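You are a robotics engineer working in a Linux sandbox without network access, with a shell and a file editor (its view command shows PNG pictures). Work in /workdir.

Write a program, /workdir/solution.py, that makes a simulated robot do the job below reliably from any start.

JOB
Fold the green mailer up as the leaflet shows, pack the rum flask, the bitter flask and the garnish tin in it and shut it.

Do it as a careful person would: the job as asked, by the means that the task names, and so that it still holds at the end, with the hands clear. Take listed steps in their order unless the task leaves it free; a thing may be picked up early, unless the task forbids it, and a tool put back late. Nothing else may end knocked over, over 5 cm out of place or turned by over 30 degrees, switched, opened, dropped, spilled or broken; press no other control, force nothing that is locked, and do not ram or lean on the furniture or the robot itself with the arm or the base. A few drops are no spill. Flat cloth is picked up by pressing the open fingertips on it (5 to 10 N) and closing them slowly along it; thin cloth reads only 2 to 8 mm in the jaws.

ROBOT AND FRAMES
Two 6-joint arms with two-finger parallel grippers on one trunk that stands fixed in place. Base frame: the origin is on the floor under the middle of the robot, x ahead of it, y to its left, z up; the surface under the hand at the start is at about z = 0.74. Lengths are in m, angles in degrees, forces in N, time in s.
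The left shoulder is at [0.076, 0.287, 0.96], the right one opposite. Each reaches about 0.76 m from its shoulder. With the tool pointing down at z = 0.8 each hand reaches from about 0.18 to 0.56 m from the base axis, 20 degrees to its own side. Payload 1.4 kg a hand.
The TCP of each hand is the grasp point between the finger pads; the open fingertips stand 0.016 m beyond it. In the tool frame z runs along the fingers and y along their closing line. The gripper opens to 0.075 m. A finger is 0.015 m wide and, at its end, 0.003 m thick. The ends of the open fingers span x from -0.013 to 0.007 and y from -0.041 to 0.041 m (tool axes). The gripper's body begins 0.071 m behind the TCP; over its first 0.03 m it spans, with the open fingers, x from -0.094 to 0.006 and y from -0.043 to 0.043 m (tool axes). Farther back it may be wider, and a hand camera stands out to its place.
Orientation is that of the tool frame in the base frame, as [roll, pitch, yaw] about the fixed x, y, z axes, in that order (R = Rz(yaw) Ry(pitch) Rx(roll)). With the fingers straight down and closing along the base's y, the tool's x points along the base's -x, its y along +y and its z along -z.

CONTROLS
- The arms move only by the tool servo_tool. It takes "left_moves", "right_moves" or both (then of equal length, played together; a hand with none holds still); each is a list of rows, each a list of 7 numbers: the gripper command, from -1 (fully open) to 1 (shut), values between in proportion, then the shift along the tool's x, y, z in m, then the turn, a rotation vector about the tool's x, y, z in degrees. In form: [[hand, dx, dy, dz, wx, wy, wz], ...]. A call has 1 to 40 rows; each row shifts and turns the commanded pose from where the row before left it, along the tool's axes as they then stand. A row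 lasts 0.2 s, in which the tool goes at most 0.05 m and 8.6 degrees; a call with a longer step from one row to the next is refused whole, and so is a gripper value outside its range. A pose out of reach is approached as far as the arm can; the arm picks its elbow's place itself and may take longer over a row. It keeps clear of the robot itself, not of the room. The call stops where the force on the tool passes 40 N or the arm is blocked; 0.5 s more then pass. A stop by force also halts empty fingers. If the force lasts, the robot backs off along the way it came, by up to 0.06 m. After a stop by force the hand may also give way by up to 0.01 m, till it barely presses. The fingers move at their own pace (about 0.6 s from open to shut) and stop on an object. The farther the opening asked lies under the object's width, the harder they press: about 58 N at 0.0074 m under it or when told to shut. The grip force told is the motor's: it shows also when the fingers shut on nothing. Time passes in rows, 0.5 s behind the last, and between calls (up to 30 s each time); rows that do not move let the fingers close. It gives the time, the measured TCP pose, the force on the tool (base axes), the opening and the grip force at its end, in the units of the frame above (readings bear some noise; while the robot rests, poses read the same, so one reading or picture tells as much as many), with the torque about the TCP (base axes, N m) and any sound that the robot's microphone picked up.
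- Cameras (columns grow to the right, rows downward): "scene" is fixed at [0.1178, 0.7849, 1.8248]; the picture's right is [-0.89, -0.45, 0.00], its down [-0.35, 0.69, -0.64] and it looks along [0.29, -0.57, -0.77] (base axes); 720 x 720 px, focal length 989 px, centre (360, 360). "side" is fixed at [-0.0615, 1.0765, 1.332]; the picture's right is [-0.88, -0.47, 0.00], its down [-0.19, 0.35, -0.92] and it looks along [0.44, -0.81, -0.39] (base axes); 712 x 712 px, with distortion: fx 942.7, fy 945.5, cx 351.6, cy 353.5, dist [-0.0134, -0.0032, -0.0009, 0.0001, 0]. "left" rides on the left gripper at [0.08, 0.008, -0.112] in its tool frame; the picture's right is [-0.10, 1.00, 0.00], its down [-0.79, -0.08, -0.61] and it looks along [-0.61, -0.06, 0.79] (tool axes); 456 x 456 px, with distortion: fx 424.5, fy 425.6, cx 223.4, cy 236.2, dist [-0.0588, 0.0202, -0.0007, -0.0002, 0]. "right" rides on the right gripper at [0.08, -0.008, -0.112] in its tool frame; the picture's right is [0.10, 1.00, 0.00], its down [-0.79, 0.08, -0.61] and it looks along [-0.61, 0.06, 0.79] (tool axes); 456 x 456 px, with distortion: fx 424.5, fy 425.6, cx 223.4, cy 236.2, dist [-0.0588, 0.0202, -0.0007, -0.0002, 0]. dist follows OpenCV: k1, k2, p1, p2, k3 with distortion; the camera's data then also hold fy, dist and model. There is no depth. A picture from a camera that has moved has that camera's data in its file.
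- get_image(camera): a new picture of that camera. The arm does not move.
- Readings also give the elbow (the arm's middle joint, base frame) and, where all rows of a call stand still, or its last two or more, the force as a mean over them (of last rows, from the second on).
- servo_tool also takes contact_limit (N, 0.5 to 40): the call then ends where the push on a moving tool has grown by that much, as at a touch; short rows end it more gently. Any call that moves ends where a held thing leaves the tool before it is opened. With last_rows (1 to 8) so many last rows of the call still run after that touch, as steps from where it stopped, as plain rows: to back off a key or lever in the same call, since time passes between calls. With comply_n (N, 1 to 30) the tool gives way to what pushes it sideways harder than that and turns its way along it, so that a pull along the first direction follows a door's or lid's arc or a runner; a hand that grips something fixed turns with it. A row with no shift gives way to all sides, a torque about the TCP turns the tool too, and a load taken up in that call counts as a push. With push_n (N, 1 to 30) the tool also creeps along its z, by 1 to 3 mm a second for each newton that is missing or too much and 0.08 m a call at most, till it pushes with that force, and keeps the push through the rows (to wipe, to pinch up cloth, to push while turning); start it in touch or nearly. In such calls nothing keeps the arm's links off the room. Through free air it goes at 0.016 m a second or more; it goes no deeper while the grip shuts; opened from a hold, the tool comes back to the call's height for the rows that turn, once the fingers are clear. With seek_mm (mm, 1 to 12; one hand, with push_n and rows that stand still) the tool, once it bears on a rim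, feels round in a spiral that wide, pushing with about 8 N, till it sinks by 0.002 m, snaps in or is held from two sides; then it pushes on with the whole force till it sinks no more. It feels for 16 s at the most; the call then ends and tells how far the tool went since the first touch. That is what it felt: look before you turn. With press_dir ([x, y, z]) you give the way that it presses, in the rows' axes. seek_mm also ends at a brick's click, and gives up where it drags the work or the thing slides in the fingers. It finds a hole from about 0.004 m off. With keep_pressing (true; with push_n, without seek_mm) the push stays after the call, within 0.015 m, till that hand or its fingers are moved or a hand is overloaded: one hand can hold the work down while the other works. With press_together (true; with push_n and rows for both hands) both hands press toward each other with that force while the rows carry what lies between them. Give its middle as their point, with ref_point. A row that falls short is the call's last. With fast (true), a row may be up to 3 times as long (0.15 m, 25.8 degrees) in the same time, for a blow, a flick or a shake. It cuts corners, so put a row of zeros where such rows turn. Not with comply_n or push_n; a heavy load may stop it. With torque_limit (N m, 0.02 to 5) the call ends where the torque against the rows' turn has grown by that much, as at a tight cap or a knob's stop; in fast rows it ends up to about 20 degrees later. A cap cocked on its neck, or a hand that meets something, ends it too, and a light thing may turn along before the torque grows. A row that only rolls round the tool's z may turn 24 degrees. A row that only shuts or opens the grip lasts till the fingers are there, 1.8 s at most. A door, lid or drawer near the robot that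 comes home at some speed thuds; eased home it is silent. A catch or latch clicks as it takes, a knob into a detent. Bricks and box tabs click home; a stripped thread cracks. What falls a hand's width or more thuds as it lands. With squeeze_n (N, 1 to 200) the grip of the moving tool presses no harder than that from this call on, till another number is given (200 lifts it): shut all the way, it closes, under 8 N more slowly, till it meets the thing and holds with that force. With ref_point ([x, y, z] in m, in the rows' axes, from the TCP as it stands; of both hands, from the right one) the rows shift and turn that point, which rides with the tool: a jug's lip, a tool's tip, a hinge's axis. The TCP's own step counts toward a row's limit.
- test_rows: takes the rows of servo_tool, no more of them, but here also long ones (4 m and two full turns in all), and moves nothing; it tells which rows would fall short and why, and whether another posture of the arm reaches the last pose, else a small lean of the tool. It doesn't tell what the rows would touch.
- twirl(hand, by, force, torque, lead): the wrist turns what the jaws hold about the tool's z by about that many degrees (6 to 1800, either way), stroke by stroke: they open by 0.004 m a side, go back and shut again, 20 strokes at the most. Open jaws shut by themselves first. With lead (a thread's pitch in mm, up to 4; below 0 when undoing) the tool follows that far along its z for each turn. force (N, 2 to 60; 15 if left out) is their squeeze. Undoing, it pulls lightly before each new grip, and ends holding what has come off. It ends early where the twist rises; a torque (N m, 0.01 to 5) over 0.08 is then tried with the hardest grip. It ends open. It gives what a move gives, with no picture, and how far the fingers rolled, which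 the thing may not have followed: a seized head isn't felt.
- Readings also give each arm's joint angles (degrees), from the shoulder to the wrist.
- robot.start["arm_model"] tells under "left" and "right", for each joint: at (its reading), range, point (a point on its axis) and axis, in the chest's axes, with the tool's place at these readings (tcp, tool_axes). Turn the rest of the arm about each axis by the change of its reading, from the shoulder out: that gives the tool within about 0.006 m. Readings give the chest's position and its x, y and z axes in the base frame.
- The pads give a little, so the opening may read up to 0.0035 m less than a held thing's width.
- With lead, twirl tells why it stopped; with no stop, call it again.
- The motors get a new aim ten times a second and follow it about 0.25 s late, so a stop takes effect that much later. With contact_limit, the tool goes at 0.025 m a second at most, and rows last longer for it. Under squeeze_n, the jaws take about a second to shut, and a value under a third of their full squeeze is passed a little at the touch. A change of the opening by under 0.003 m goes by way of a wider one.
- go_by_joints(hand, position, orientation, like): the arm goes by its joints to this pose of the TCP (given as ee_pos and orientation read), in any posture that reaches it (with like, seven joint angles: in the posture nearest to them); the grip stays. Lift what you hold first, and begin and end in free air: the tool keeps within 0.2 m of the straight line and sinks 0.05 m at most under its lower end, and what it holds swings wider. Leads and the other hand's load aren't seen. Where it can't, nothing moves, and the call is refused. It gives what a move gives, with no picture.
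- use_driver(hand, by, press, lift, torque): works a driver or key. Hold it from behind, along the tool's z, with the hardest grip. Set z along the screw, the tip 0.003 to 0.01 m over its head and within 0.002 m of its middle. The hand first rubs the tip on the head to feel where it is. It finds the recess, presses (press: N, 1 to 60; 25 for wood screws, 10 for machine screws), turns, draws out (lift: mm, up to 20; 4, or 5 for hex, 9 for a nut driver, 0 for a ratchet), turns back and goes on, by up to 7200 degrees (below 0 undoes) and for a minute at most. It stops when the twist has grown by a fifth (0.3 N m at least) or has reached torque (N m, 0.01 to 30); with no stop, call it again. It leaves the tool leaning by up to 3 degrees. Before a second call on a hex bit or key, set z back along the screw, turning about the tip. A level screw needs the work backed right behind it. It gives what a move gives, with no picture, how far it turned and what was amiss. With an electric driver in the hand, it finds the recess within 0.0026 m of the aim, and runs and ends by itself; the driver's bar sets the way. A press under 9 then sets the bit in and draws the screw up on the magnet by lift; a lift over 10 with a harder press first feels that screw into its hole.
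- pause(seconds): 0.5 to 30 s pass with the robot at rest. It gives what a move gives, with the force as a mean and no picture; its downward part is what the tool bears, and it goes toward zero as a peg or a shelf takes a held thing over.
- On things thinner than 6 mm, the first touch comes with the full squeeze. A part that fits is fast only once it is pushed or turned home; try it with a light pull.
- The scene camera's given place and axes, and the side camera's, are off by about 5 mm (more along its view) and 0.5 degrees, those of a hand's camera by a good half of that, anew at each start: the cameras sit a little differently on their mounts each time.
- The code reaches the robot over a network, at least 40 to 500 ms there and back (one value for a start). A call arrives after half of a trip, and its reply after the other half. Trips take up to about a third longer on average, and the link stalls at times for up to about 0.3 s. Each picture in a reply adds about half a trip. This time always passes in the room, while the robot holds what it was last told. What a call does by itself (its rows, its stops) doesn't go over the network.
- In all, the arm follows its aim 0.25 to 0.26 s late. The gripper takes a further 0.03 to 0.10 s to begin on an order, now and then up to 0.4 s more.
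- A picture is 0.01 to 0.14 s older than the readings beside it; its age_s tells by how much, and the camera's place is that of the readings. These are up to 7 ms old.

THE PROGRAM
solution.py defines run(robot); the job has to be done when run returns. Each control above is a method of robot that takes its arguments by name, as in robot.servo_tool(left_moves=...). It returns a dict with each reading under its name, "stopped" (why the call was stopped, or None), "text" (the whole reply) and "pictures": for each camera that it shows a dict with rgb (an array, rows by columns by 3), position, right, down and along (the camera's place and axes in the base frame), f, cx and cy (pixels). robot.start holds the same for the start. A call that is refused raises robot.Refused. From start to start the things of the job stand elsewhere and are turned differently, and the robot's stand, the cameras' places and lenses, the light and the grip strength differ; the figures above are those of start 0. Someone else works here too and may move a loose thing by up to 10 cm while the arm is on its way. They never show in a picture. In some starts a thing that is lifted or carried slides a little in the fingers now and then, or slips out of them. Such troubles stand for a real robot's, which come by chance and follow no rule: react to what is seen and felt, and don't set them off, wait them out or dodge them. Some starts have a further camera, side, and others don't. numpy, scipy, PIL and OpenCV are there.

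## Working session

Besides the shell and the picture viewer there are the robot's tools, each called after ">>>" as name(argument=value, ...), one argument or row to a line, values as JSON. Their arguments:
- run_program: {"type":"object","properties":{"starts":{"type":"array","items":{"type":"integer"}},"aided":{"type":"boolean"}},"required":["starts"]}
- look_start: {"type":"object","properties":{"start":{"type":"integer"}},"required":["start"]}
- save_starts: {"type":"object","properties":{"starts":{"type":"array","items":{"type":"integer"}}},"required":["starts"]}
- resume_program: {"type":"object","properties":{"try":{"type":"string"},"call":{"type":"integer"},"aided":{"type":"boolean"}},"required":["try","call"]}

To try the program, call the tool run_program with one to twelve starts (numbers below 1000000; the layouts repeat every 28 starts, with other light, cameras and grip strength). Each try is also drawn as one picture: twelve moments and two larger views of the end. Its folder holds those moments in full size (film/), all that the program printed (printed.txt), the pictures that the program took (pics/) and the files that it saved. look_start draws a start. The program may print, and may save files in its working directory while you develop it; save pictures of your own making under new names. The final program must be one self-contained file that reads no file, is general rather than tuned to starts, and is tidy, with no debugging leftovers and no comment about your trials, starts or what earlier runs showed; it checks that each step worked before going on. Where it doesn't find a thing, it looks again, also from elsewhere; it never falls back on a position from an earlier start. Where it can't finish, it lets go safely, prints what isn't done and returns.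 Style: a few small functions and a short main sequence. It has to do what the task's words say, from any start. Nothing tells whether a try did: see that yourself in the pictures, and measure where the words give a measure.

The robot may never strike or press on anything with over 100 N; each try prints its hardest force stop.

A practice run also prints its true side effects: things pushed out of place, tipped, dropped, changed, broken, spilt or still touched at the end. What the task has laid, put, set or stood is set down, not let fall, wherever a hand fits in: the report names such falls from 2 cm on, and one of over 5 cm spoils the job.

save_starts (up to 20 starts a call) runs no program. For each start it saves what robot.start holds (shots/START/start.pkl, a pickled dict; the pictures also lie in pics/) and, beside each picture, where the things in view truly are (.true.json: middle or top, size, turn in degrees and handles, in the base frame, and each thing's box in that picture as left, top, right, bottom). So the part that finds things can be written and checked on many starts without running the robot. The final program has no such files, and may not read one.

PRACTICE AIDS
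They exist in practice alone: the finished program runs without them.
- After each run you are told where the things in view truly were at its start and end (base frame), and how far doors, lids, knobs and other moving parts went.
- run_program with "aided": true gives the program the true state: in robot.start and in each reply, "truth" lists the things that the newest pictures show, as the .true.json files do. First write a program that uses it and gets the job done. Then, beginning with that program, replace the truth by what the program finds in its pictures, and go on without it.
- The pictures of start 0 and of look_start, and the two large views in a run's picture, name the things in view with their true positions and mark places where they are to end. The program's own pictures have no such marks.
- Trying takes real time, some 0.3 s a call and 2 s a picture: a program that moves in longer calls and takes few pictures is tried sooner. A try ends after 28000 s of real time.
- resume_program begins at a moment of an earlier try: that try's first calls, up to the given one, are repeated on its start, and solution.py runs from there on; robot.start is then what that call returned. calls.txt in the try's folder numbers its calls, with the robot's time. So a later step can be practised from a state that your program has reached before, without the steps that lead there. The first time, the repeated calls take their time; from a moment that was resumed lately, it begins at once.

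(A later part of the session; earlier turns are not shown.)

```bash
cd /workdir; cat dev/hold.py dev/pack.py dev/main.py
```

```text
from eyes import *

BACK_PLACE = frame((0.42, 0.21, TABLE))
LAST_PLACE = frame((0.38, 0.16, TABLE), rot(Z, -60))
HAND, NAME = {-1: "left", 1: "right"}, {-1: "left ", 1: "right "}
Hold = namedtuple("Hold", "hand x side camera")
HOLDS = [Hold(hand, x, lean * np.cos(np.radians(camera)), camera)
         for hand, x, lean, camera in product(SIDE, (-35, 35), range(-20, 31, 10), (180, 0))]


def side_place(A, s):
    """Where side s is worked on: as near to that side's arm as the goods leave room for its hand."""
    y = max([0.24] + [I[1, 3] + 0.38 for I in A.goods.values() if I[0, 3] < 0.56])
    return frame((0.41, min(y, 0.3) if s > 0 else 0.16, TABLE), rot(Z, -90))


def mirrored(s, angles):
    """Hand angles given for the box's right side, for side s."""
    right, back, camera = angles
    return (right, back, camera) if s > 0 else (-right, back, -180 - camera)


def at(B, s, tip, angles, width=0.0, finger=None, push=0):
    """hand_at for side s (1: right, -1: left), given as for the right side, pushing down so many N."""
    m = np.array([s, 1, 1])
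    return hand_at(B, m * tip, mirrored(s, angles), width, None if finger is None else m * finger, -Z * push)


def backed(spot, mm):
    """The hand drawn back along its fingers."""
    return Spot(spot.pose @ frame(-Z * mm / 1000), spot.width)


def shifted(spot, B, mm):
    return Spot(frame(B[:3, :3] @ mm / 1000) @ spot.pose, spot.width)


def raised(spot, mm):
    return shifted(spot, np.eye(4), Z * mm)


def closed(spot, width=0):
    return spot._replace(width=width)


def between(keys, t):
    """The row of keys {t: values} at t."""
    ts = sorted(keys)
    return np.array([np.interp(t, ts, column) for column in np.array([keys[k] for k in ts], float).T])


def about(point, axis, deg):
    p = np.asarray(point) / 1000
    return frame(p, rot(axis, deg)) @ frame(-p)


def comfort(hold, *spots):
    return min(10, room(hold.hand, *spots)) - abs(hold.side) / 10 - 3 * (hold.hand == "right")


def confirm(A, *loose):
    """Looks again before a hand goes in; a mailer that lies elsewhere now calls for a new approach."""
    before = A.B
    A.look(*loose)
    if not near(before, A.B):
        raise Bump("the mailer has moved")


def near(B, goal):
    return (abs(gap(B, goal)) < (4, 4, 4, 12, 12, 12)).all()


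def nip(B, hold, fold, depth, spare=0, push=0):
    """The hand astride the front wall at that fold: its edge on the outer finger, the inner fingertip on its face."""
    width = (depth * np.cos(np.radians(fold)) + CARD) / np.sin(np.radians(fold))
    edge = on_panel("front", {"front": fold}, hold.x, -119.4, CARD / 2)
    return hand_at(B, edge - (0, spare / 2, depth), (hold.side, 0, hold.camera), min(75, width + spare), -Y, -Z * push)


def bite(fold):
    return min(26, 63 * np.sin(np.radians(fold)) - 4)


def upright(B, hold, depth=22, push=0):
    tip = on_panel("front", {"front": 88}, hold.x, depth - 119.4)
    return hand_at(B, tip, (hold.side, -2, hold.camera), push=-Z * push)


def pinch(A, hold, force):
    """Takes the creased front wall between the fingers, stands it up and presses the base on the table with it."""
    hand, fold = hold.hand, A.folds["front"]
    A.travel(hand, raised(nip(A.B, hold, fold, bite(fold), 22), 55))
    confirm(A, "front")
    fold = min(A.folds["front"], 88)
    astride = lambda a, spare, push=0: nip(A.B, hold, a, bite(fold), spare, push)
    A.go(hand, raised(astride(fold, 22), 30))
    A.go(hand, astride(fold, 22), step=12, settle=1)
    A.go(hand, *[astride(fold, spare) for spare in (15, 8, 2)], settle=1, squeeze_n=24)
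    if fold < 56:
        A.go(hand, *[astride(a, -1, 8) for a in np.arange(fold, 58, 2)], step=4)
    A.go(hand, *[astride(a, -1, 8) for a in np.arange(max(fold, 60), 88.5, 4)], step=4, settle=1, squeeze_n=200)
    A.jaws(hand, 0)
    if not 1.2 < A.width(hand) < 5:
        raise Bump("the front wall is not between the fingers")
    A.hold, A.folds["front"] = hold, 88
    for _ in range(4):
        z = A.tip(hand, A.B)[2]
        A.go(hand, upright(A.B, hold, 64.3 - z, 14), step=8, settle=1)
        if A.tip(hand, A.B)[2] > z - 3:
            break
    A.go(hand, upright(A.B, hold, 64.3 - z, force), step=8)
    A.look()


def release(A):
    """Opens any hand that holds the front wall, giving way as the wall springs back."""
    if not A.hold:
        return
    x, _, z = A.tip(A.hold.hand, A.B)
    hold, depth, rest = A.hold._replace(x=x), max(8, 64 - z), 85 if A.folds["right outer"] > 45 else 48
    way = [nip(A.B, hold, a, depth, 1) for a in np.arange(88, rest, -8)]
    A.go(hold.hand, *way, nip(A.B, hold, rest, depth, 24), step=8, settle=2)
    A.go(hold.hand, raised(A.spot[hold.hand], 65))
    A.hold, A.folds["front"] = None, rest
    A.look("front")


def route(A, goal):
    """Places that take the mailer to the goal in a bow that keeps it off the robot, the goods and the far side."""
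    outline, turn = rims(np.eye(4), A.folds)[0][::4], gap(A.B, goal)[2]
    goods = np.array([I[:2, 3] for I in A.goods.values()] + [(0, 0)])

    def trespass(way):
        points = np.vstack([apply(B, outline) for B in way])[:, :2]
        deep = np.c_[0.18 - points[:, 0], points[:, 0] - 0.68, 0.09 - norm(points[:, None] - goods, axis=2)]
        return (np.maximum(deep, 0) ** 2).sum() + 0.02 * (np.diff([B[:2, 3] for B in way], axis=0) ** 2).sum()
    return min(([frame(A.B[:3, 3] + (goal - A.B)[:3, 3] * t + np.r_[bow, 0] * np.sin(np.pi * t), rot(Z, turn * t) @ A.B[:3, :3])
                 for t in np.linspace(0, 1, 13)] for bow in product((-0.09, -0.06, -0.03, 0, 0.03, 0.06), (0, 0.04, 0.08))),
               key=trespass)


def leg(hold, way):
    """As much of the way as that hold's arm can go, with room to let go of the wall."""
    for i, B in enumerate(way):
        if room(hold.hand, upright(B, hold), nip(B, hold, 40, 22, 24), raised(upright(B, hold), 50)) < 2.5:
            return way[:i]
    return way


def bring(A, goal):
    """Slides the mailer to the goal by its front wall, with a new hold wherever an arm's reach ends."""
    for _ in range(6):
        if near(A.B, goal):
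            return
        if not A.hold:
            way = route(A, goal)
            hold = max(HOLDS, key=lambda hold: (len(leg(hold, way)), comfort(hold, *[upright(B, hold) for B in way[::4]])))
            park(A, OTHER[hold.hand])
            pinch(A, hold, 3)
        hand, way = A.hold.hand, leg(A.hold, route(A, goal)) or [A.B]
        park(A, OTHER[hand])
        grasp, A.B = inv(A.B) @ A.pose(hand), way[-1]
        A.go(hand, *[raised(Spot(B @ grasp, 0), 4) for B in way], Spot(A.B @ grasp, 0), step=15, turn=6, settle=1)
        release(A)
    raise Trouble("the mailer cannot be brought into reach")


def steady(A, place, s, force):
    """Has the mailer at that place, held down on the table by its front wall with the hand of side s."""
    bring(A, place)
    hold = Hold(HAND[s], 45 * s, 30 * s, 90 * s - 90)
    if A.hold != hold:
        release(A)
        park(A, *SIDE)
        pinch(A, hold, force)


def pin(A, hand, spot):
    """Presses the shut fingertips on the card; spot(z, push) gives the hand's place."""
    A.go(hand, spot(14, 0))
    A.go(hand, spot(0, 0), step=5, settle=1)
    A.go(hand, spot(CARD, 20), step=8, settle=1)


def unpin(A, hand):
    A.go(hand, raised(A.spot[hand], 0), step=10)
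    A.go(hand, raised(A.spot[hand], 45))
from fold import *

SHOULDER = np.array([0.06, -0.3, 0])


def grip_on(F, tip, width=0, tilt=0):
    """The right hand astride a good that lies along y of frame F, rolled by tilt and raised to make up for it."""
    tip = np.add(tip, Z * width / 2 * np.sin(np.radians(abs(tilt))))
    return hand_at(F @ about(tip, Y, tilt), tip, (0, -36, -90), width)


def middle(name, I):
    return I @ frame(Y * GOODS[name].cap / 2000)


def best_grasp(name, I):
    """From which end and with which tilt the good at I is best taken; None where it is out of reach."""
    options = [(middle(name, I) @ frame(R=rot(Z, turn)), tilt) for turn in (0, 180) for tilt in (0, -6, 6, -12, 12)]
    rooms = [room("right", grip_on(F, (0, 4, 4), 64, tilt), grip_on(F, (0, 4, 25), 64, tilt)) for F, tilt in options]
    best = max(range(len(options)), key=lambda i: min(6, rooms[i]) - abs(options[i][1]) / 20)
    return options[best] if rooms[best] > 1 else None


def locate(A, names):
    """Finds these goods in the scene picture or, failing that, with the right hand's camera from a few places."""
    missing = list(names)
    for place in (None, (0.3, -0.05), (0.3, -0.3), (0.42, -0.05), (0.42, -0.3), (0.2, -0.3)):
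        if place:
            A.travel("right", Spot(frame((*place, 0.97), rot(Z, -100) @ attitude(0, 15, -90)), 75), settle=2)
        for view in [A.view("scene", None)] + [A.view("right", None)] * bool(place):
            for name in list(missing):
                I = spot_good(view, GOODS[name], (0.55, -0.15, BOARD), 0.38)
                if I is not None:
                    A.goods[name], A.eyes[name] = I, view.pose[:3, 3]
                    missing.remove(name)
        if not missing:
            return True
    raise Trouble("the %s is not in view" % missing[0])


def sunk(I, eye):
    """Where a good sighted from eye as if on the board would be if it lay on the table."""
    ray = I[:3, 3] + 0.02 * Z - eye
    return frame(ray * (TABLE - BOARD) / ray[2]) @ I


def look_closely(A, name):
    """The good's place as the right hand's camera sees it, on the floor at which that agrees with the first sight."""
    view, first = A.view("right", None), A.goods[name]
    I = spot_good(view, GOODS[name], first[:3, 3], 0.05)
    if I is not None:
        I, first = min((I, first), (sunk(I, view.pose[:3, 3]), sunk(first, A.eyes[name])), key=lambda pair: norm(gap(*pair)[3:]))
        if norm(gap(first, I)[3:]) < 20:
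            return I
    raise Bump("the %s has moved" % name)


def pull(A, name):
    """Hooks the fingers behind a good that lies too far to be grasped, and draws it nearer."""
    I, width = middle(name, A.goods[name]), GOODS[name].width
    F = max((I @ frame(R=rot(Z, turn)) for turn in (90, -90)), key=lambda F: F[:3, 1] @ (I[:3, 3] - SHOULDER))
    far = 25 + next((d for d in range(10, 160, 10) if best_grasp(name, frame(-F[:3, 1] * d / 1000) @ A.goods[name])), 60)
    hook = lambda y, z, lean, camera: hand_at(F, (0, width / 2 + y, z), (0, -lean, camera))
    angles = max(product(range(30, 71, 5), (0, -180)), key=lambda a: min(3, room("right", hook(22, 8, *a))) - a[0] / 50)
    A.travel("right", hook(10, 55, *angles))
    A.go("right", hook(22, 35, *angles), hook(22, 8, *angles), step=12, settle=1)
    A.go("right", hook(-far, 8, *angles), step=8, settle=1)
    A.go("right", hook(12 - far, 10, *angles), hook(12 - far, 80, *angles), step=20)


def fetch(A, name):
    """Picks the good up, and gives the tilt at which it is held."""
    width, (F, tilt) = GOODS[name].width, best_grasp(name, A.goods[name])
    A.travel("right", backed(grip_on(F, (0, 4, 20), 75, tilt), 70), settle=2)
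    F, tilt = best_grasp(name, look_closely(A, name)) or (F, tilt)
    A.go("right", grip_on(F, (0, -10, 35), width + 22, tilt))
    A.go("right", grip_on(F, (0, 4, 4), width + 22, tilt), step=10, settle=1)
    A.go("right", closed(grip_on(F, (0, 4, 4), width, tilt)), settle=6, squeeze_n=40)
    A.go("right", grip_on(F, (0, 0, 30), 0, tilt), grip_on(F, (0, -20, 60), 0, tilt), step=20)
    if abs(A.width("right") + 1 - width) > 4:
        raise Bump("the %s is not in the hand" % name)


def stow(A, name):
    """Sets the held good down in the box: the first two along the sides, the last between them."""
    width = GOODS[name].width
    x = (-1, 1, 0)[len(A.packed)] * (76 - width / 2)
    tilt = -15 * np.sign(x)
    over = lambda share, y, z, opening=0: closed(grip_on(A.B, (x * share, y, z), width, tilt * share ** 2), opening)
    A.travel("right", grip_on(A.B, (200, -20, 95)))
    A.go("right", over(0.5, 0, 95), over(0.85, 5, 55), over(1, 8, 22), step=25)
    A.go("right", over(1, 8, 4 + CARD), step=6, settle=1)
    if abs(A.width("right") + 1 - width) > 4:
        raise Bump("the %s has slipped from the hand" % name)
    A.jaws("right", width + 4)
    A.packed.append(name)
    del A.goods[name]
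    A.go("right", over(0.9, 5, 40, width + 4), over(0.5, -5, 95, width + 7), grip_on(A.B, (200, -20, 100), width + 7))


def pack(A):
    """Packs the goods in their order, but leaves any that lie too far for a grasp till the way to them is clear."""
    release(A)
    bring(A, LAST_PLACE)
    park(A, *SIDE)
    for _ in range(8):
        left = [name for name in GOODS if name not in A.packed]
        if not left:
            return True
        locate(A, left)
        within = [name for name in left if best_grasp(name, A.goods[name])]
        if within:
            confirm(A)
            fetch(A, within[0])
            stow(A, within[0])
        else:
            pull(A, min(left, key=lambda name: norm(A.goods[name][:3, 3] - SHOULDER)))
        park(A, "right")
    return False
from pack import *

JOBS = [("measure the arms against the flat mailer", calibrate), ("find the goods", locate, GOODS),
        ("crease the front wall", ratchet, "front"), ("crease the tuck flap", ratchet, "flap"),
        ("raise the back wall", raise_back), ("stand the back wall up", overbend_back)]
for side in (1, -1):
    JOBS += [("fold the %sback ear in" % NAME[side], fold_ear, side, "back"),
             ("fold the %sfront ear in" % NAME[side], fold_ear, side, "front"),
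             ("straighten the back wall", stand_back, side), ("roll the %swall" % NAME[side], roll_side, side)]
JOBS += [("pack the goods", pack), ("fold the right wing", fold_wing, 1), ("fold the left wing", fold_wing, -1),
         ("fold the tuck flap", crease_flap), ("shut the lid", shut)]


def get_clear(A):
    """Lets go of everything and draws both hands back from the work."""
    A.hold = None
    for hand in SIDE:
        here = Spot(A.pose(hand), min(75, A.width(hand) + 20))
        with suppress(Trouble):
            A.go(hand, here, settle=3, squeeze_n=200)
            A.go(hand, backed(here, 50), raised(backed(here, 50), 40), step=15)


def persist(A, job, step, *args):
    """Repeats a step till it reports success; after a mishap the hands first get clear."""
    for _ in range(5):
        try:
            if step(A, *args):
                return
        except Bump as bump:
            print("While trying to %s: %s." % (job, bump))
            get_clear(A)
            park(A, *SIDE)
            A.look(*[name for name in ("front", "back", "lid", "flap") if A.folds[name]])
    raise Trouble("could not " + job)


def run(robot):
    A, jobs = Bench(robot), list(JOBS)
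    try:
        while jobs:
            persist(A, *jobs[0])
            del jobs[0]
    except (Trouble, robot.Refused) as trouble:
        get_clear(A)
        print("Stopped: %s. Not done: %s." % (trouble, "; ".join(job[0] for job in jobs)))
    else:
        print("The mailer is folded, packed and shut.")
```

```bash
cd /workdir; cat dev/fold.py dev/aid.py dev/dry.py
```

```text
from hold import *

CREASES = {"front": (frame((0, -0.0565, 0)), 62.9, 23), "flap": (frame((0, 0.2292, 0), rot(Z, 180)), 56.6, 19)}
SWEEP = {0: (-35, 50, 180), 30: (-30, 45, 180), 45: (-30, 45, 180), 75: (-15, 28, 180), 100: (-10, 25, 180)}
LID = {50: (68, -15, -90, 16), 70: (68, 10, -65, 12), 90: (60, 15, -60, 9), 110: (45, 15, -60, 5), 160: (45, 15, -60, 2)}
EARS = {"back": {0: (50, 5, -83), 30: (50, 3, -95), 60: (50, -22, -116), 70: (50, -38, -124), 90: (36, -54, -124),
                 120: (33, -54, -122), 150: (12, -55, -113), 165: (10, -59, -125)},
        "front": {0: (22, -30, -135), 60: (22, -38, -135), 90: (40, -33, -128), 120: (50, -32, -125), 150: (52, -15, -98),
                  165: (46, -5, -95)}}
ROLL = ((118, 44, 30, 0), (125, 44, 30, 62), (150, 46, 30, 66), (178, 52, 30, 70), (200, 58, 24, 69), (225, 62, 16, 55),
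        (240, 61, 10, 42), (250, 60, 5, 30))
WINGS = {1: {30: (55, -20, -30), 60: (55, -50, -60), 145: (55, -50, -60), 170: (55, -65, -60)},
         -1: {0: (-55, 10, -195), 30: (-70, -5, -165), 60: (-70, -20, -150), 120: (-70, -20, -150), 145: (-55, -35, -150),
              170: (-40, -50, -150)}}
GIVE = {-10: (87, 0), 0: (88, 0), 15: (92, 6), 45: (92, 6), 90: (90, 0), 120: (85, -3), 170: (83, -10)}


def ratchet(A, name):
    """Creases a flat panel: one finger pins beside its crease while the other levers its edge up."""
    crease, length, enough = CREASES[name]
    if name == "flap":
        bring(A, BACK_PLACE)

    def astride(hold, z, lean, width=75, push=0):
        return hand_at(A.B @ crease, (hold.x, 6.5, z), (hold.side, lean, hold.camera), width, Y, (0, push / 5, -push))
    hold = max(HOLDS, key=lambda hold: comfort(hold, astride(hold, 0, -3), astride(hold, 0, 38, 60), astride(hold, 60, 0)))
    hand, tight = hold.hand, length - 18
    park(A, OTHER[hand])
    A.travel(hand, astride(hold, 60, 0))
    confirm(A, name)
    for lean in (-5, -3) * 4:
        if A.folds[name] > enough:
            break
        A.go(hand, astride(hold, 10, -2))
        A.go(hand, astride(hold, 0, -2), step=5, settle=1)
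        A.go(hand, astride(hold, CARD, lean, 75, 14), step=8, settle=1)
        A.go(hand, *[closed(astride(hold, CARD, lean, length + 7, 14), w) for w in np.linspace(72, length - 5, 6)], settle=2, squeeze_n=10)
        width = A.width(hand)
        A.go(hand, *[closed(astride(hold, CARD, a, width, 18), tight) for a in (12, 25, 38)], settle=2)
        A.go(hand, closed(astride(hold, CARD, 35, width, 10), 75), settle=2)
        A.go(hand, astride(hold, 15, 10), astride(hold, 30, 0), settle=1)
        A.folds[name] += 7
        A.look(name)
    A.go(hand, astride(hold, 90, 0))
    return A.folds[name] > enough - 3


def raise_back(A):
    """The right hand pins the base while the left one, hooked under the flap, folds the back wall over."""
    def base(z, push):
        return hand_at(A.B, (0, 0, z), (-20, -40, 185), push=-Z * push)

    def behind(a, y=None, under=-4):
        y = y or np.interp(a, (0, 8), (294.5 - 0.95 * np.clip(A.folds["flap"], 16, 24), 272))
        return hand_at(A.B, on_panel("lid", {"back": a}, -30, y, under), between(SWEEP, a))
    bring(A, BACK_PLACE)
    A.travel("left", shifted(behind(0), A.B, (0, 35, 60)))
    A.travel("right", base(70, 0))
    confirm(A, "flap")
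    pin(A, "right", base)
    A.go("left", shifted(behind(0), A.B, (0, 35, 0)))
    A.go("left", behind(0), step=10, settle=1)
    A.go("left", *[behind(a) for a in (8, 16, 24, 32, 40, 50, 60, 70, 80, 90, 103)], step=20, settle=2)
    A.folds.update(back=41)  #D
    A.go("left", *[behind(a) for a in (85, 70, 55, 40)], behind(40, 218, 6))
    A.go("left", *[behind(a, 228 - a / 4, 3) for a in (55, 70, 85, 100, 112, 122)], step=20, settle=5)
    A.go("left", *[behind(a, 222, 3) for a in (100, 85, 70, 55)], behind(50, 250, 3), settle=1)
    A.folds.update(back=58, flap=5)
    unpin(A, "right")
    A.look("flap")
    top = on_panel("flap", A.folds, -30, 286)
    A.go("left", hand_at(A.B, top + (0, 35, -20), (-25, 15, 180)), hand_at(A.B, top + (0, 20, 25), (-30, 0, 180)))
    park(A, "right")
    A.go("left", hand_at(A.B, top + (0, -120, 25), (-30, 0, 180), 75))
    A.look("flap", "front")
    return A.folds["back"] > 48


def behind_lid(A, s, a, x=100, y=182, push=0):
    *angles, under = between(LID, a) if s > 0 else (18, 5, -180, 7)
    return at(A.B, s, on_panel("lid", {"back": a}, x, y, under), angles, push=push)


def reach_behind_lid(A, s, a):
    outside = shifted(behind_lid(A, s, a), A.B, (65 * s, 0, 0))
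    A.travel(HAND[s], backed(outside, 40))
    A.go(HAND[s], outside, behind_lid(A, s, a), step=20)


def overbend_back(A):
    """Presses the back wall far forward for a while, so that it stays upright by itself."""
    def outer_wall(z, push):
        return at(A.B, -1, (155, 10, z), (33, -5, -90), push=push)
    release(A)
    bring(A, side_place(A, 1))
    park(A, *SIDE)
    confirm(A, "flap", "front")
    A.travel("left", shifted(outer_wall(60, 0), A.B, (-15, 0, 0)))
    pin(A, "left", outer_wall)
    reach_behind_lid(A, 1, min(A.folds["back"], 75) - 3)
    A.go("right", *[behind_lid(A, 1, a) for a in (70, 85, 100, 115, 126, 134, 115, 95, 78)], step=15)
    A.go("right", *[behind_lid(A, 1, a, 72, 126) for a in (75, 90, 105, 120, 136)], step=12)
    A.go("right", *[behind_lid(A, 1, a, 72, 126, push) for a, push in ((143, 6), (150, 13), (154, 22))], step=6, settle=5)
    A.robot.pause(seconds=12)
    A.folds.update({"back": 86, "left back ear": -30, "right back ear": -30})
    A.go("right", *[behind_lid(A, 1, a, 72, 126) for a in (150, 140, 125, 110, 95, 80, 75)], step=15)
    A.go("right", shifted(A.spot["right"], A.B, (110, 5, 10)))
    unpin(A, "left")
    park(A, *SIDE)
    A.look("flap", "front", "left back ear", "right back ear")
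    return A.folds["back"] > 75


def fold_ear(A, s, wall):
    """Sweeps an ear inward and well past square, so that it springs back to about a right angle."""
    hand, ear, outward = HAND[s], NAME[s] + wall + " ear", 1 if wall == "back" else -1

    def behind(a, off=0):
        tip = on_panel(ear, {wall: A.folds[wall], ear: a}, s * 137, outward * 83, 4 + off)
        return hand_at(A.B, tip, mirrored(s, between(EARS[wall], a)))
    if A.folds["back"] < 68 and not overbend_back(A):
        return False
    steady(A, side_place(A, s), -s, 10)
    first = min(A.folds[ear], 0) - 4
    outside = shifted(behind(first, 10), A.B, (20 * s, 5 + 5 * outward, 0))
    A.travel(hand, raised(outside, 60))
    A.go(hand, outside, behind(first, 10), step=20)
    A.go(hand, *[behind(a) for a in (first / 2, 0, 20, 40, 60, 70, 80, 90, 105, 120, 135, 150, 166)], step=10, settle=8)
    A.folds[ear] = 90
    A.go(hand, *[behind(a) for a in (150, 135, 120, 100, 90, 80, 70)], behind(68, 4), step=15)
    A.go(hand, shifted(A.spot[hand], A.B, (25 * s, 0, 60)))
    park(A, hand)
    A.look(ear)
    return A.folds[ear] > 60 and A.folds["back"] > 68


def stand_back(A, s):
    """Nudges the back wall upright again, which draws its ear down to the base."""
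    hand = HAND[s]
    steady(A, side_place(A, s), -s, 10)
    reach_behind_lid(A, s, min(A.folds["back"], 84) - 6)
    A.go(hand, behind_lid(A, s, 89), step=6, settle=2)
    A.folds["back"] = 87
    A.go(hand, behind_lid(A, s, 78), step=10)
    A.go(hand, shifted(A.spot[hand], A.B, (85 * s, 0, 0)))
    park(A, hand)
    A.look()
    return A.folds["back"] > 82


def roll_side(A, s):
    """Lifts an outer wall, rolls its top and inner wall over the ears and latches them."""
    hand, holder, walls = HAND[s], HAND[-s], [NAME[s] + part for part in ("outer", "top", "inner")]

    def finger(x, z, r, deg, lean, front, width=0, y=-10):
        tip = (x + r * np.cos(np.radians(deg)), y, z + r * np.sin(np.radians(deg)))
        return at(A.B, s, np.array(tip), (lean, -front, -90), width, -X)
    steady(A, side_place(A, s), -s, 10)
    held, (edge, deg) = A.spot[holder], (230, 5) if s > 0 else (100, 7)
    A.travel(hand, finger(250, 70, 0, 0, 50, 15))
    A.go(hand, finger(243, 12, 0, 0, 55, 15))
    A.go(holder, Spot(held.pose, 0), Spot(A.B @ about((-s * edge, 0, 0), Y, -s * deg) @ inv(A.B) @ held.pose, 0), step=8, settle=1)
    A.go(hand, finger(208, 10, 0, 0, 55, 15), step=15)
    A.go(holder, Spot(held.pose, 0), held, step=8, settle=1)
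    A.folds[walls[0]] = 90  #D
    A.go(hand, *[finger(98.2, 1.4, 108, a, 55 - a * 0.25, 15 + a * 0.15) for a in (12, 20, 30, 45, 60, 75, 90, 100)], step=15)
    A.folds.update(dict.fromkeys(walls, 90))
    for pair in zip(ROLL[::2], ROLL[1::2]):
        A.go(hand, *[finger(95, 66, r, a, lean, 30, width, -8) for a, r, lean, width in pair], step=8, settle=2)
    clicked = latch(A, s)
    park(A, hand)
    A.look(walls[0])
    return clicked and A.folds[walls[0]] > 75


def latch(A, s):
    """Squeezes the double wall, drags it down and presses on its top; tells whether its tabs clicked."""
    hand, clicks = HAND[s], A.clicks
    astride = lambda z: at(A.B, s, (95, -7, z), (0, -30, -90))
    for _ in range(2):
        A.go(hand, astride(17), step=4, settle=4, squeeze_n=200)
        A.jaws(hand, 0, squeeze_n=7)
        A.go(hand, astride(8), step=2, settle=2)
        ridge = s * A.tip(hand, A.B)[0] - 2
        A.jaws(hand, 30)
    on_top = lambda z, push=0: at(A.B, s, (ridge, -6, z), (0, -33, -135), push=push)
    A.go(hand, backed(A.spot[hand], 85), squeeze_n=200)
    A.go(hand, on_top(85), settle=2)
    A.go(hand, on_top(69), step=5, settle=1)
    A.go(hand, on_top(66, 12), step=8, settle=2)
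    A.go(hand, on_top(90))
    A.go(hand, shifted(A.spot[hand], A.B, (70 * s, -10, 10)))
    return A.clicks > clicks


def fold_wing(A, s):
    """Sweeps a wing of the lid inward and well past square."""
    hand, wing = HAND[s], NAME[s] + "wing"

    def behind(a, off=0, pressing=True):
        back, lid = between(GIVE, a if pressing else -10)
        return hand_at(A.B, on_panel(wing, {"back": back, "lid": lid, wing: a}, s * 130, 178, 4 + off), between(WINGS[s], a))
    steady(A, LAST_PLACE, -s, 6)
    outside = shifted(behind(-10, 8), A.B, (45 * s, 0, 0))
    A.travel(hand, shifted(outside, A.B, (20 * s, -40, 20)))
    A.go(hand, outside, behind(-10, 8), step=20)
    A.go(hand, *[behind(a) for a in (*range(0, 151, 15), 160, 168)], step=10, settle=2)
    A.folds[wing] = 92
    A.go(hand, *[behind(a, 0, False) for a in (150, 130, 110, 90, 75)], step=15)
    A.go(hand, shifted(A.spot[hand], A.B, (50 * s, -10, 10)))
    park(A, hand)
    A.look(wing, "flap")
    return A.folds[wing] > 78


def crease_flap(A):
    """Pinches the tuck flap at the top of the open lid and holds it folded forward for a while."""
    def pinching(a, width=0):
        folds = {**A.folds, "flap": a}
        return hand_at(A.B, on_panel("flap", folds, 0, 251), (-15, 90 - folds["back"] - folds["lid"] - a, 180), width)
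    release(A)
    bring(A, LAST_PLACE)
    park(A, *SIDE)
    confirm(A, "flap")
    start = pinching(A.folds["flap"], 50)
    A.travel("left", shifted(backed(start, 50), A.B, (-90, -40, 0)))
    A.go("left", backed(start, 50), start, step=15, settle=1)
    A.jaws("left", 0, squeeze_n=200)
    A.go("left", *[pinching(a) for a in np.linspace(A.folds["flap"], 95, 9)], turn=5, settle=1)
    A.robot.pause(seconds=6)
    A.folds["flap"] = 52
    A.go("left", *[pinching(a) for a in (80, 65, 52)])
    A.jaws("left", 35)
    A.go("left", backed(A.spot["left"], 55))
    park(A, "left")
    A.look("flap")
    return A.folds["flap"] > 38


def shut(A):
    """Leads the lid down by its flap, steers the flap in behind the front wall and presses the lid home."""
    def on_flap(ajar, flap, push=0, y=37, most=20, off=0):
        lean = min(ajar - np.degrees(np.arcsin(y * np.sin(np.radians(flap)) / 56)), most)
        tip = on_panel("flap", {"back": 90, "lid": 90 - ajar, "flap": flap}, 0, 229.2 + y, 1.5 + off)
        return hand_at(A.B, tip, (0, lean, 180), 58, -Y, (0, 0.4 * push, -push))

    def on_lid(ajar, y, off=0, push=0):
        return hand_at(A.B, on_panel("lid", {"back": 90, "lid": 90 - ajar}, 0, 119.5 + y, 2 + off), (0, 0, 180), 72, Y, -Z * push)
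    park(A, "right")
    confirm(A, "flap")
    first = lambda off: on_flap(180 - A.folds["back"] - A.folds["lid"], A.folds["flap"], 0, 44, -15, off)
    A.travel("left", shifted(first(35), A.B, (-90, -20, 0)))
    A.go("left", first(30), first(3), step=15)
    A.folds.update(back=90, lid=90, flap=90)
    A.go("left", on_flap(75, 64, 2, 43, -5), on_flap(65, 76, 3, 40, 8), step=8)
    for way in (((56, 90, 4), (53, 105, 6), (50, 120, 8)), ((42, 122, 8), (34, 122, 8)), ((27, 120, 7), (22, 117, 6), (18, 114, 6))):
        A.go("left", *[on_flap(*key) for key in way], step=6, turn=4, settle=1)
    A.go("left", on_lid(17, 45, 0, 8), step=4, turn=4, settle=1)
    A.go("left", on_lid(8, 47, 0, 12), step=4, settle=2)
    A.go("left", on_lid(8, 47, 10), on_lid(8, 88, 14), step=12, settle=1)
    A.go("left", *[on_lid(ajar, 88, 0, 4) for ajar in (8, 4, 0)], on_lid(0, 88, 0, 6), step=6, settle=2)
    A.robot.pause(seconds=8)
    A.go("left", on_lid(0, 88, 25), on_lid(0, 88, 60), step=12)
    park(A, "left")
    A.look("front")
    return A.folds["lid"] > 80
from eyes import *
import eyes,goods,pickle,os,glob,sys
import warnings;warnings.simplefilter('ignore')
np.set_printoptions(suppress=True,linewidth=200)
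NAMES={'front':'front wall','back':'back wall','lid':'lid','flap':'tuck flap'}
for s in('left ','right '): NAMES.update({s+'front ear':s+'front ear',s+'back ear':s+'back ear',s+'wing':s+'lid wing',s+'outer':s+'outer wall',s+'top':s+'wall top',s+'inner':s+'inner wall'})
def dry(r): return type(r).__name__=='Dry'
def things(truth): return {t['name']:t for t in truth or []}
def true_folds(truth):
    t=things(truth); return {k:t['green mailer '+v]['now'] for k,v in NAMES.items() if 'green mailer '+v in t}
def true_box(truth,full=False):
    t=things(truth);f=true_folds(truth);F=panel_frames(f);P=[];Q=[];
    if len([n for n in f if PANELS[n][0]=='base'])+('green mailer' in t)<2: return None
    if 'green mailer' in t: P.append([0,0,1.4]);Q.append(t['green mailer']['centre'])
    for n in f:
        par,pt,out,poly=PANELS[n];p=par
        while p!='base' and p in f: p=PANELS[p][0]
        if p!='base': continue
        poly=np.array(poly);P.append(apply(F[n],[*(poly.min(0)+poly.max(0))/2,0]));Q.append(t['green mailer '+NAMES[n]]['centre'])
    full=full and len(P)>3 and np.linalg.svd(P-np.mean(P,0))[1][1]>25
    P=np.array(P)/1000;Q=np.array(Q);p,q=P-P.mean(0),Q-Q.mean(0)
    if full:
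        R=Rotation.align_vectors(q,p)[0].as_matrix();return frame(Q.mean(0)-R@P.mean(0),R)
    R=rot(Z,np.degrees(np.arctan2((p[:,0]*q[:,1]-p[:,1]*q[:,0]).sum(),(p[:,:2]*q[:,:2]).sum())))
    return frame([*(Q.mean(0)-R@P.mean(0))[:2],TABLE],R)
def short(n): return n.replace('left ','l').replace('right ','r').replace(' ear','E').replace('front','fr').replace('back','bk')
def nums(v,k=0): return ' '.join(('%.*f'%(k,x)).replace('-0','0') if round(x,k)==0 else '%.*f'%(k,x) for x in v)
def truth_of(A): return getattr(A.robot,'truth',None)
def log(*a):
    with open('log.txt','a') as g: print(*a,file=g)
def where():
    f,o=sys._getframe(),[]
    while f:
        if os.path.basename(f.f_code.co_filename) in('hold.py','fold.py','pack.py','solution.py','exp.py','main.py') and f.f_code.co_name not in('run','persist','confirm','<lambda>','go'): o.append('%s:%d'%(f.f_code.co_name,f.f_lineno))
        f=f.f_back
    return '' if not o else '<'.join(o[:2]) if o[0].split(':')[0] in('hover','pin','unpin','reach_behind_lid') else o[0]
def states(f):
    out=[]
    with open(f,'rb') as g:
        try:
            while True: out.append(pickle.load(g))
        except EOFError: return out
def recall(run,call,start='*'):
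    return [v for v in states(glob.glob('/workdir/runs/%03d_start%s/state.pkl'%(run,start))[0]) if v['calls']<=call][-1]|{'calls':call}
class Logged:
    def __init__(s,robot): s.r=robot;s.start=robot.start;s.Refused=robot.Refused;s.truth=robot.start.get('truth');s.told={};s.fresh={}
    def __getattr__(s,n):
        def f(**k):
            A=s.A
            with open('state.pkl','ab') as g: pickle.dump({k:v for k,v in A.__dict__.items() if k not in('robot','last','lens','seen')}|{'truth':s.truth,'next':n,'where':where(),'last':{k:v for k,v in A.last.items() if k not in('pictures','truth')}},g)
            r=getattr(s.r,n)(**k);A.calls+=1
            if n!='get_image': s.fresh={}
            s.fresh.update(things(r.get('truth')));s.truth=list(s.fresh.values())
            if n=='servo_tool' and hasattr(A,'W'): A.last=r;s.rep([h for h in SIDE if h+'_moves' in k],r)
            return r
        return f
    def rep(s,hands,r):
        A=s.A;B=A.B;T=true_box(s.truth,True);o=['#%d'%A.calls,where()]
        for h in hands: o.append('%s[%s]e[%s]F[%s]w%.1f'%(h[0],nums(A.tip(h,B)),nums(A.tip(h,B)-apply(inv(B)@A.spot[h].pose,TIP)*1000),nums(B[:3,:3].T@r[h+'_wrist_force']),A.width(h)))
        for n,v in true_folds(s.truth).items():
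            if abs(v-s.told.get(n,0))>1.5: s.told[n]=v;o.append('%s=%.0f'%(short(n),v))
        if T is not None:
            D=gap(B,A.W@T)
            if abs(D[3:]).max()>2.5 or abs(D[:3]).max()>1.5: o.append('box[%s|%s]'%(nums(D[3:]),nums(D[:3])))
        o+=[l[:170].upper() for l in r['text'].split('\n') if 'heard' in l or 'short by' in l]+[r['stopped'] or '']
        log(*o)
def watch(A,fix):
    plain=Bench.look
    def look(A,*loose):
        want=dict(A.folds);plain(A,*loose);tr=truth_of(A);T=true_box(tr);f=true_folds(tr);S=A.seen
        o=['  look',where(),'v%d n%d sh%.2f'%(len(S.poses),S.count,S.share)]
        if T is not None:
            D=gap(A.W@T,A.B)[[3,4,2]];o.append('err[%s]'%nums(D,1))
            if fix and(abs(D)>(4,4,2)).any(): A.B=A.W@T;o.append('FIXB')
        for n in want:
            if n in loose or n in('back','lid') and want['back']>15 or abs(f.get(n,want[n])-want[n])>4:
                o.append('%s%s:%.0f>%.0f(%.0f)/%s'%('' if n in loose or n in('back','lid') else '!',short(n),want[n],S.folds[n],S.spread.get(n,0),'%.0f'%f[n] if n in f else '?'))
                if fix and n in f and abs(f[n]-A.folds[n])>6: A.folds[n]=f[n];o.append('FIX')
        log(*o)
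    Bench.look=look
def setup(robot,resume=None,fix=False):
    if dry(robot): return robot.arms()
    L=Logged(robot);A=Bench.__new__(Bench);eyes.print=goods.print=log
    if resume:
        t=robot.start.get('clock') or robot.start['taken'];p=robot.start['left_ee_pos']
        st=min((v|{'file':f} for f in glob.glob('/workdir/runs/%03d_start*/state.pkl'%resume) for v in states(f)[::-1]),key=lambda v:abs(v['last']['clock']-t)*.0001+norm(np.subtract(v['last']['left_ee_pos'],p))+norm(np.subtract(v['last']['right_ee_pos'],robot.start['right_ee_pos'])))
        ff=st.pop('file');A.__dict__.update(st);A.robot=L;A.last=robot.start;log('resume at',st['calls'],st['where'])
        import viz;P=viz.start(0)['pictures'];A.lens={h:make_view(P[h],A.mount[h],hand_parts(np.eye(4),75),None) for h in SIDE};L.A=A
        P=viz.start(int(ff[ff.index('start')+5:].split('/')[0])%28)['pictures'];A.lens['scene']=make_view(P['scene'],A.scene,[],None)
    else:
        A.__init__(L);A.calls=0;L.A=A;calibrate(A);T=true_box(truth_of(A));A.W=np.eye(4) if T is None else A.B@inv(T);log('world',gap(np.eye(4),A.W).round(1),A.last['clock'])
        A.jaws('left',75,0)
    watch(A,fix);return A

def drive(robot,resume=None,fix=False,stop=99,stage=None,before=None,skip=()):
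    import main,pack,hold
    main.print=lambda *a:(print(*a),log(*a))
    A=setup(robot,resume,fix)
    if not resume: A.stage=1
    if stage is not None: A.stage=stage
    if before: before(A)
    try:
        while A.stage<min(stop,len(main.JOBS)):
            if A.stage in skip: A.stage+=1;continue
            A.last=A.robot.pause(seconds=.5);log('== stage',A.stage,main.JOBS[A.stage][0],'call',A.calls,'t %.0f'%A.last['clock'])
            main.persist(A,*main.JOBS[A.stage]);A.stage+=1
    except Trouble as e: main.print('TROUBLE',A.stage,e)
    A.last=A.robot.pause(seconds=.5);log('== end',A.stage,'call',A.calls);return A

def layout(robot):
    import viz
    t=things(robot.start.get('truth'));p=np.array(robot.start['right_ee_pos'])
    return min(range(28),key=lambda i:sum(norm(np.subtract(v['centre'],t[n]['centre'])) if n in t else .01 for n,v in viz.truth(i).items() if n in('green mailer',*GOODS)))
"""Kinematic stand-in: python3 dev/dry.py starts... ; reports the least slack per source line."""
import sys;sys.path[:0]=['/workdir/dev','/workdir']
from srch import *
import shape,viz,eyes,hold,fold,pack as packm,main,aid
from main import *
def cloud_of(name,I): w=GOODS[name].width/2000;return apply(middle(name,I),box((-w,w),(-.044,.044),(0,.02),.005))
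class Dry:
    class Refused(Exception): pass
    def __init__(s,start=26,full=True,lim=3):
        st=viz.start(start);t=viz.truth(start);m=t['green mailer'];s.B0=frame([*m['centre'][:2],.74],rot(Z,m['yaw']));s.lim=lim
        s.items={n:frame((*t[n]['centre'][:2],.75),rot(Z,t[n]['yaw']))@frame(-Y*GOODS[n].cap/2000) for n in GOODS if n in t}
        s.T={h:frame(st[h+'_ee_pos'],Rotation.from_euler('xyz',st[h+'_orientation'],degrees=True).as_matrix()) for h in SIDE};s.w={'left':75,'right':75}
        s.t,s.worst,s.n,s.full,s.out,s.held=0,{},0,full,{},0;s.start=s.reply()|{'pictures':st['pictures']}
    def reply(s):
        r={'stopped':None,'text':'click','clock':s.t}
        for h in SIDE: r.update({h+'_ee_pos':s.T[h][:3,3],h+'_orientation':Rotation.from_matrix(s.T[h][:3,:3]).as_euler('xyz',degrees=True),h+'_gripper_width':max(s.w[h],2.5,s.held*(h=='right'))/1000,h+'_finger_force':0,h+'_wrist_force':np.zeros(3)})
        return r
    def low(s,k,v): s.worst[k]=min(s.worst.get(k,1e9),v)
    def pause(s,seconds): s.t+=seconds;return s.reply()
    def servo_tool(s,left_moves=None,right_moves=None,**o):
        M={h:m for h,m in(('left',left_moves),('right',right_moves)) if m};n=len(list(M.values())[0]);s.t+=n*.2+.6;s.n+=1;s.worst={}
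        f=sys._getframe();travel=False
        while f: travel|=f.f_code.co_name=='travel';f=f.f_back
        W=aid.where();full=s.full==2 or s.full and(travel or W.split(':')[0] in('pinch','release','stow','stand_back','reach_behind_lid'))
        Bi=np.linalg.inv(s.A.B);F=panel_frames(s.A.folds);trees={k:cKDTree(apply(F[k],PP[k]),balanced_tree=False,compact_nodes=False) for k in PANELS} if full else {}
        G=[cloud_of(k,I) for k,I in s.items.items() if k not in s.A.packed];G=cKDTree(np.vstack(G)) if G and W.split(':')[0] not in('fetch','pull') and not s.held else None
        for i in range(n):
            for h,m in M.items():
                r=m[i];s.T[h]=s.T[h]@frame(r[1:4],Rotation.from_rotvec(r[4:],degrees=True).as_matrix());s.w[h]=(1-r[0])*37.5
                assert norm(r[1:4])<=.05 and norm(r[4:])<=8.6
                s.low(h[0]+'joint',margin(h,s.T[h])+2.6)
            if i%2==0 or i==n-1:
                C={h:cloud(h,s.A.from_aim(h,s.T[h]),s.w[h]) for h in SIDE};P={h:np.vstack(list(C[h].values())) for h in SIDE}
                s.low('hands',cKDTree(P['left'],balanced_tree=False,compact_nodes=False).query(P['right'],distance_upper_bound=.05)[0].min()*1000-15)
                for h in M:
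                    s.low(h[0]+'trunk',trunk(np.vstack([apply(s.T[h],shape.BODY[h]),links(h,joints(h,s.T[h]))[:330]]))-20)
                    b=apply(Bi,np.vstack([v for k,v in C[h].items() if k not in('tip','fing') or travel]))*1000;s.low(h[0]+'table',b[:,2].min()-3)
                    if G: s.low(h[0]+'goods',G.query(P[h],distance_upper_bound=.03)[0].min()*1000-8)
                    s.low(h[0]+'far',(.69-P[h][:,0].max())*1000 if h=='left' else 99)
                    for k,t in trees.items(): s.low(h[0]+'/'+aid.short(k),t.query(b,distance_upper_bound=20)[0].min()-4)
        s.low('ease',5-s.ease);s.ease=0
        bad=' '.join('%s:%.0f'%kv for kv in s.worst.items() if kv[1]<s.lim)
        if bad: s.out.setdefault(W+('T' if travel else ''),[]).append(bad)
        return s.reply()
def dry_run(start,full=True,first=0,last=99,jitter=None,lim=3,talk=False):
    R=Dry(start,full,lim);A=R.A=Bench(R);A.B=R.B0;to=A.to_aim;notes=[]
    def to2(h,T,load=None):
        U=to(h,T);R.ease=max(getattr(R,'ease',0),norm(gap(T,A.from_aim(h,U))[:3]));return U
    A.to_aim=to2
    A.look=lambda *a:None
    def loc(A,names): A.goods={n:R.items[n] for n in names if n in R.items};A.packed+=[n for n in names if n not in R.items and len(names)<3]
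    packm.locate=loc
    def closely(A,name): R.held=GOODS[name].width-1;return A.goods[name]
    packm.look_closely=closely
    def stow2(A,name): stow(A,name);R.held=0
    def pull2(A,name):
        pull(A,name);I=middle(name,R.items[name]);d=(apply(A.spot['right'].pose,TIP)-I[:3,3])*(1,1,0);u=I[:3,0]*np.sign(I[:3,0]@(I[:3,3]-SHOULDER));d=u*(d@u-(GOODS[name].width/2+10)/1000);R.items[name]=frame(d)@R.items[name];notes.append('pull %s %.0f'%(name[0],norm(d)*1000))
    def pinch2(A,h,f): notes.append('%s%d/%d/%d'%(h.hand[0],h.x,h.side,h.camera)) if abs(h.x)<40 else 0;pinch(A,h,f)
    def let2(A):
        if not A.hold: return
        release(A)
        if jitter is not None and any(np.allclose(A.B,G) for G in(BACK_PLACE,LAST_PLACE,side_place(A,1),side_place(A,-1))): A.B=A.B@nudge(np.array([0,0,jitter[2],jitter[0],jitter[1],0.]))
    packm.stow,packm.pull,hold.pinch,hold.release=stow2,pull2,pinch2,let2
    park(A,'right');park(A,'left');R.out={};loc(A,GOODS)
    try:
        for job in JOBS[2:last]:
            if job[1] is packm.pack: A.packed+=[n for n in GOODS if n not in R.items]
            ok=job[1](A,*job[2:])
            if not ok: notes.append('NOT OK '+job[0])
    except Trouble as e: notes.append('TROUBLE %s %s'%(job[0],e))
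    return R,notes
if __name__=='__main__':
    seen=set()
    for s in map(int,sys.argv[1:]):
        R,notes=dry_run(s);print('==',s,R.n,'calls %.0f s'%R.t,*notes)
        for k,v in R.out.items():
            if (k,str(v)) not in seen: print('  ',k,' | '.join(v))
            seen.add((k,str(v)))
```

```bash
cd /workdir; cat /tmp/stub.py; cat solution.py; sed -n '/^#7[0-9] /,/^#9[0-9] /p' runs/064_start0/log.txt | cut -c1-260 | head -40; cat runs/065_start*/printed.txt | head -60
```

```text
import sys; sys.path[:0]=['/workdir/dev','/workdir']
from aid import *
def run(robot):
    if layout(robot) in (10,21,17,23,22): drive(robot,skip=range(3,14),stop=15)
    else: drive(robot)
import numpy as np
def run(robot):
    r=robot.servo_tool(left_moves=[[-1,0.01,0,0,0,0,0]]);print(list(r.keys()));print(r['text'][:900])
    r=robot.test_rows(left_moves=[[-1,0,0,0,0,0,0]]);print(list(r.keys()));print(r['text'])
    r=robot.test_rows(left_moves=[[-1,0,0,1.0,0,0,0]]);print(r['text'])
    r=robot.pause(seconds=.5);t=r['clock']
    r=robot.go_by_joints(hand='left',position=r['left_ee_pos'],orientation=r['left_orientation']);print(r['clock']-t,r['text'][:500])
#70 ratchet:40 l[37 -89 27]e[2 -15 7]F[0 1 9]w73.9 box[0 -3 0|0 0 0] 
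#71 ratchet:41 l[35 -88 29]e[0 0 -1]F[0 1 -3]w75.4 
  look ratchet:43 v3 n661 sh0.95 err[0.2 1.9 -0.3] fr:7>0(1)/0
#75 ratchet:34 l[36 -88 9]e[1 0 0]F[0 0 3]w75.4 
#76 ratchet:35 l[35 -89 3]e[0 -1 4]F[4 -7 23]w74.2 
#77 ratchet:36 l[36 -91 1]e[1 -3 0]F[4 2 25]w74.7 
#78 ratchet:37 l[36 -88 2]e[1 -3 1]F[2 -2 26]w66.7 box[0 -3 1|0 0 0] 
#79 ratchet:39 l[37 -83 26]e[2 -7 2]F[0 -5 1]w50.6 fr=16 stopped in row 8 (left hand): the held thing left the tool; the commanded pose is now the measured one
#80 ratchet:39 l[37 -71 16]e[2 5 -7]F[0 -6 9]w43.8 
#81 ratchet:40 l[37 -84 26]e[2 -6 4]F[0 2 10]w74.3 
#82 ratchet:41 l[35 -83 24]e[0 5 -6]F[1 2 -1]w74.9 
  look ratchet:43 v3 n627 sh0.95 err[0.5 1.8 -0.3] fr:7>17(1)/16
#86 ratchet:34 l[35 -82 5]e[0 6 -4]F[1 1 9]w74.8 
#87 ratchet:35 l[35 -85 0]e[0 2 2]F[5 1 30]w74.7 
#88 ratchet:36 l[35 -83 5]e[0 4 5]F[3 0 21]w74.3 stopped in row 3 (left hand): the force on the tool passed its limit at 44 N (the readings are from after the stop); the commanded pose is now the measured one
While trying to crease the front wall: stopped in row 3 (left hand): the force on the tool passed its limit at 44 N (the readings are from after the stop); the commanded pose is now the measured one.
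#89 get_clear:20 l[35 -83 4]e[0 0 0]F[4 1 22]w74.3 
#90 get_clear:21 l[35 -93 87]e[0 -6 -7]F[0 1 -2]w75.2 
['stopped', 'text', 'clock', 'left_ee_pos', 'left_orientation', 'left_wrist_force', 'left_torque', 'left_gripper_width', 'left_finger_force', 'left_joint angles', 'left_elbow', 'right_ee_pos', 'right_orientation', 'right_wrist_force', 'right_torque', 'right_gripper_width', 'right_finger_force', 'right_joint angles', 'right_elbow', "left joints allow a turn about the tool's z of", 'chest position', 'chest axes', 'truth', 'pictures']
clock: 0.9
left_ee_pos: [0.2391, 0.1118, 1.0224]
left_orientation: [-179.6, -0.2, 179.8]
left_wrist_force: [2.7, -2.1, 1.7]
left_torque: [0.01, 0.0, 0.0]
left_gripper_width: 0.075
left_finger_force: 0.0
left_joint angles: [39.9, 4.8, 0.0, 89.9, 85.1, 89.6, 39.7]
left_elbow: [0.0943, 0.2737, 1.2245]
right_ee_pos: [0.3602, -0.1596, 0.9529]
right_orientation: [179.9, -0.3, -179.9]
right_wrist_force: [-0.4, 0.2, -0.6]
right_torque: [0.03, 0.01, -0.02]
right_gripper_width: 0.0746
right_finger_force: 0.1
right_joint angles: [22.1, 22.4, 0.0, 83.8, 74.0, 89.8, 22.0]
right_elbow: [0.1715, -0.2545, 1.2023]
left joints allow a turn about the tool's z of: [170.0, -80.0]
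chest position: [-0.0001, -0.0001, 0.96]
chest axes: [[1.0, 0.0, 0.0], [0.0, 1.0, 0.0], [0.0, 0.0, 1.0]]
['stopped', 'text', 'every row is in reach', 'truth', 'pictures']
every row is in reach
left hand would fall short: row 1 (row 1: the arm would meet the robot's body; short by 0.734 m and 0.0 degrees; no clear posture reaches the last pose from here)
0.8999999999999999 clock: 3.3
left_ee_pos: [0.2389, 0.1121, 1.0223]
left_orientation: [-179.6, -0.3, 179.8]
left_wrist_force: [0.5, 0.7, 0.9]
left_torque: [-0.02, 0.02, -0.04]
left_gripper_width: 0.075
left_finger_force: 0.0
left_joint angles: [39.9, 4.9, 0.0, 89.9, 85.2, 89.5, 39.7]
left_elbow: [0.0943, 0.2737, 1.2245]
right_ee_pos: [0.3602, -0.1596, 0.9529]
right_orientation: [179.9, -0.3, -179.9]
right_wrist_force: [-0.8, -0.5, 0.4]
right_torque: [-0.01, 0.01, 0.0]
right_gripper_width: 0.0746
right_finger_force
```

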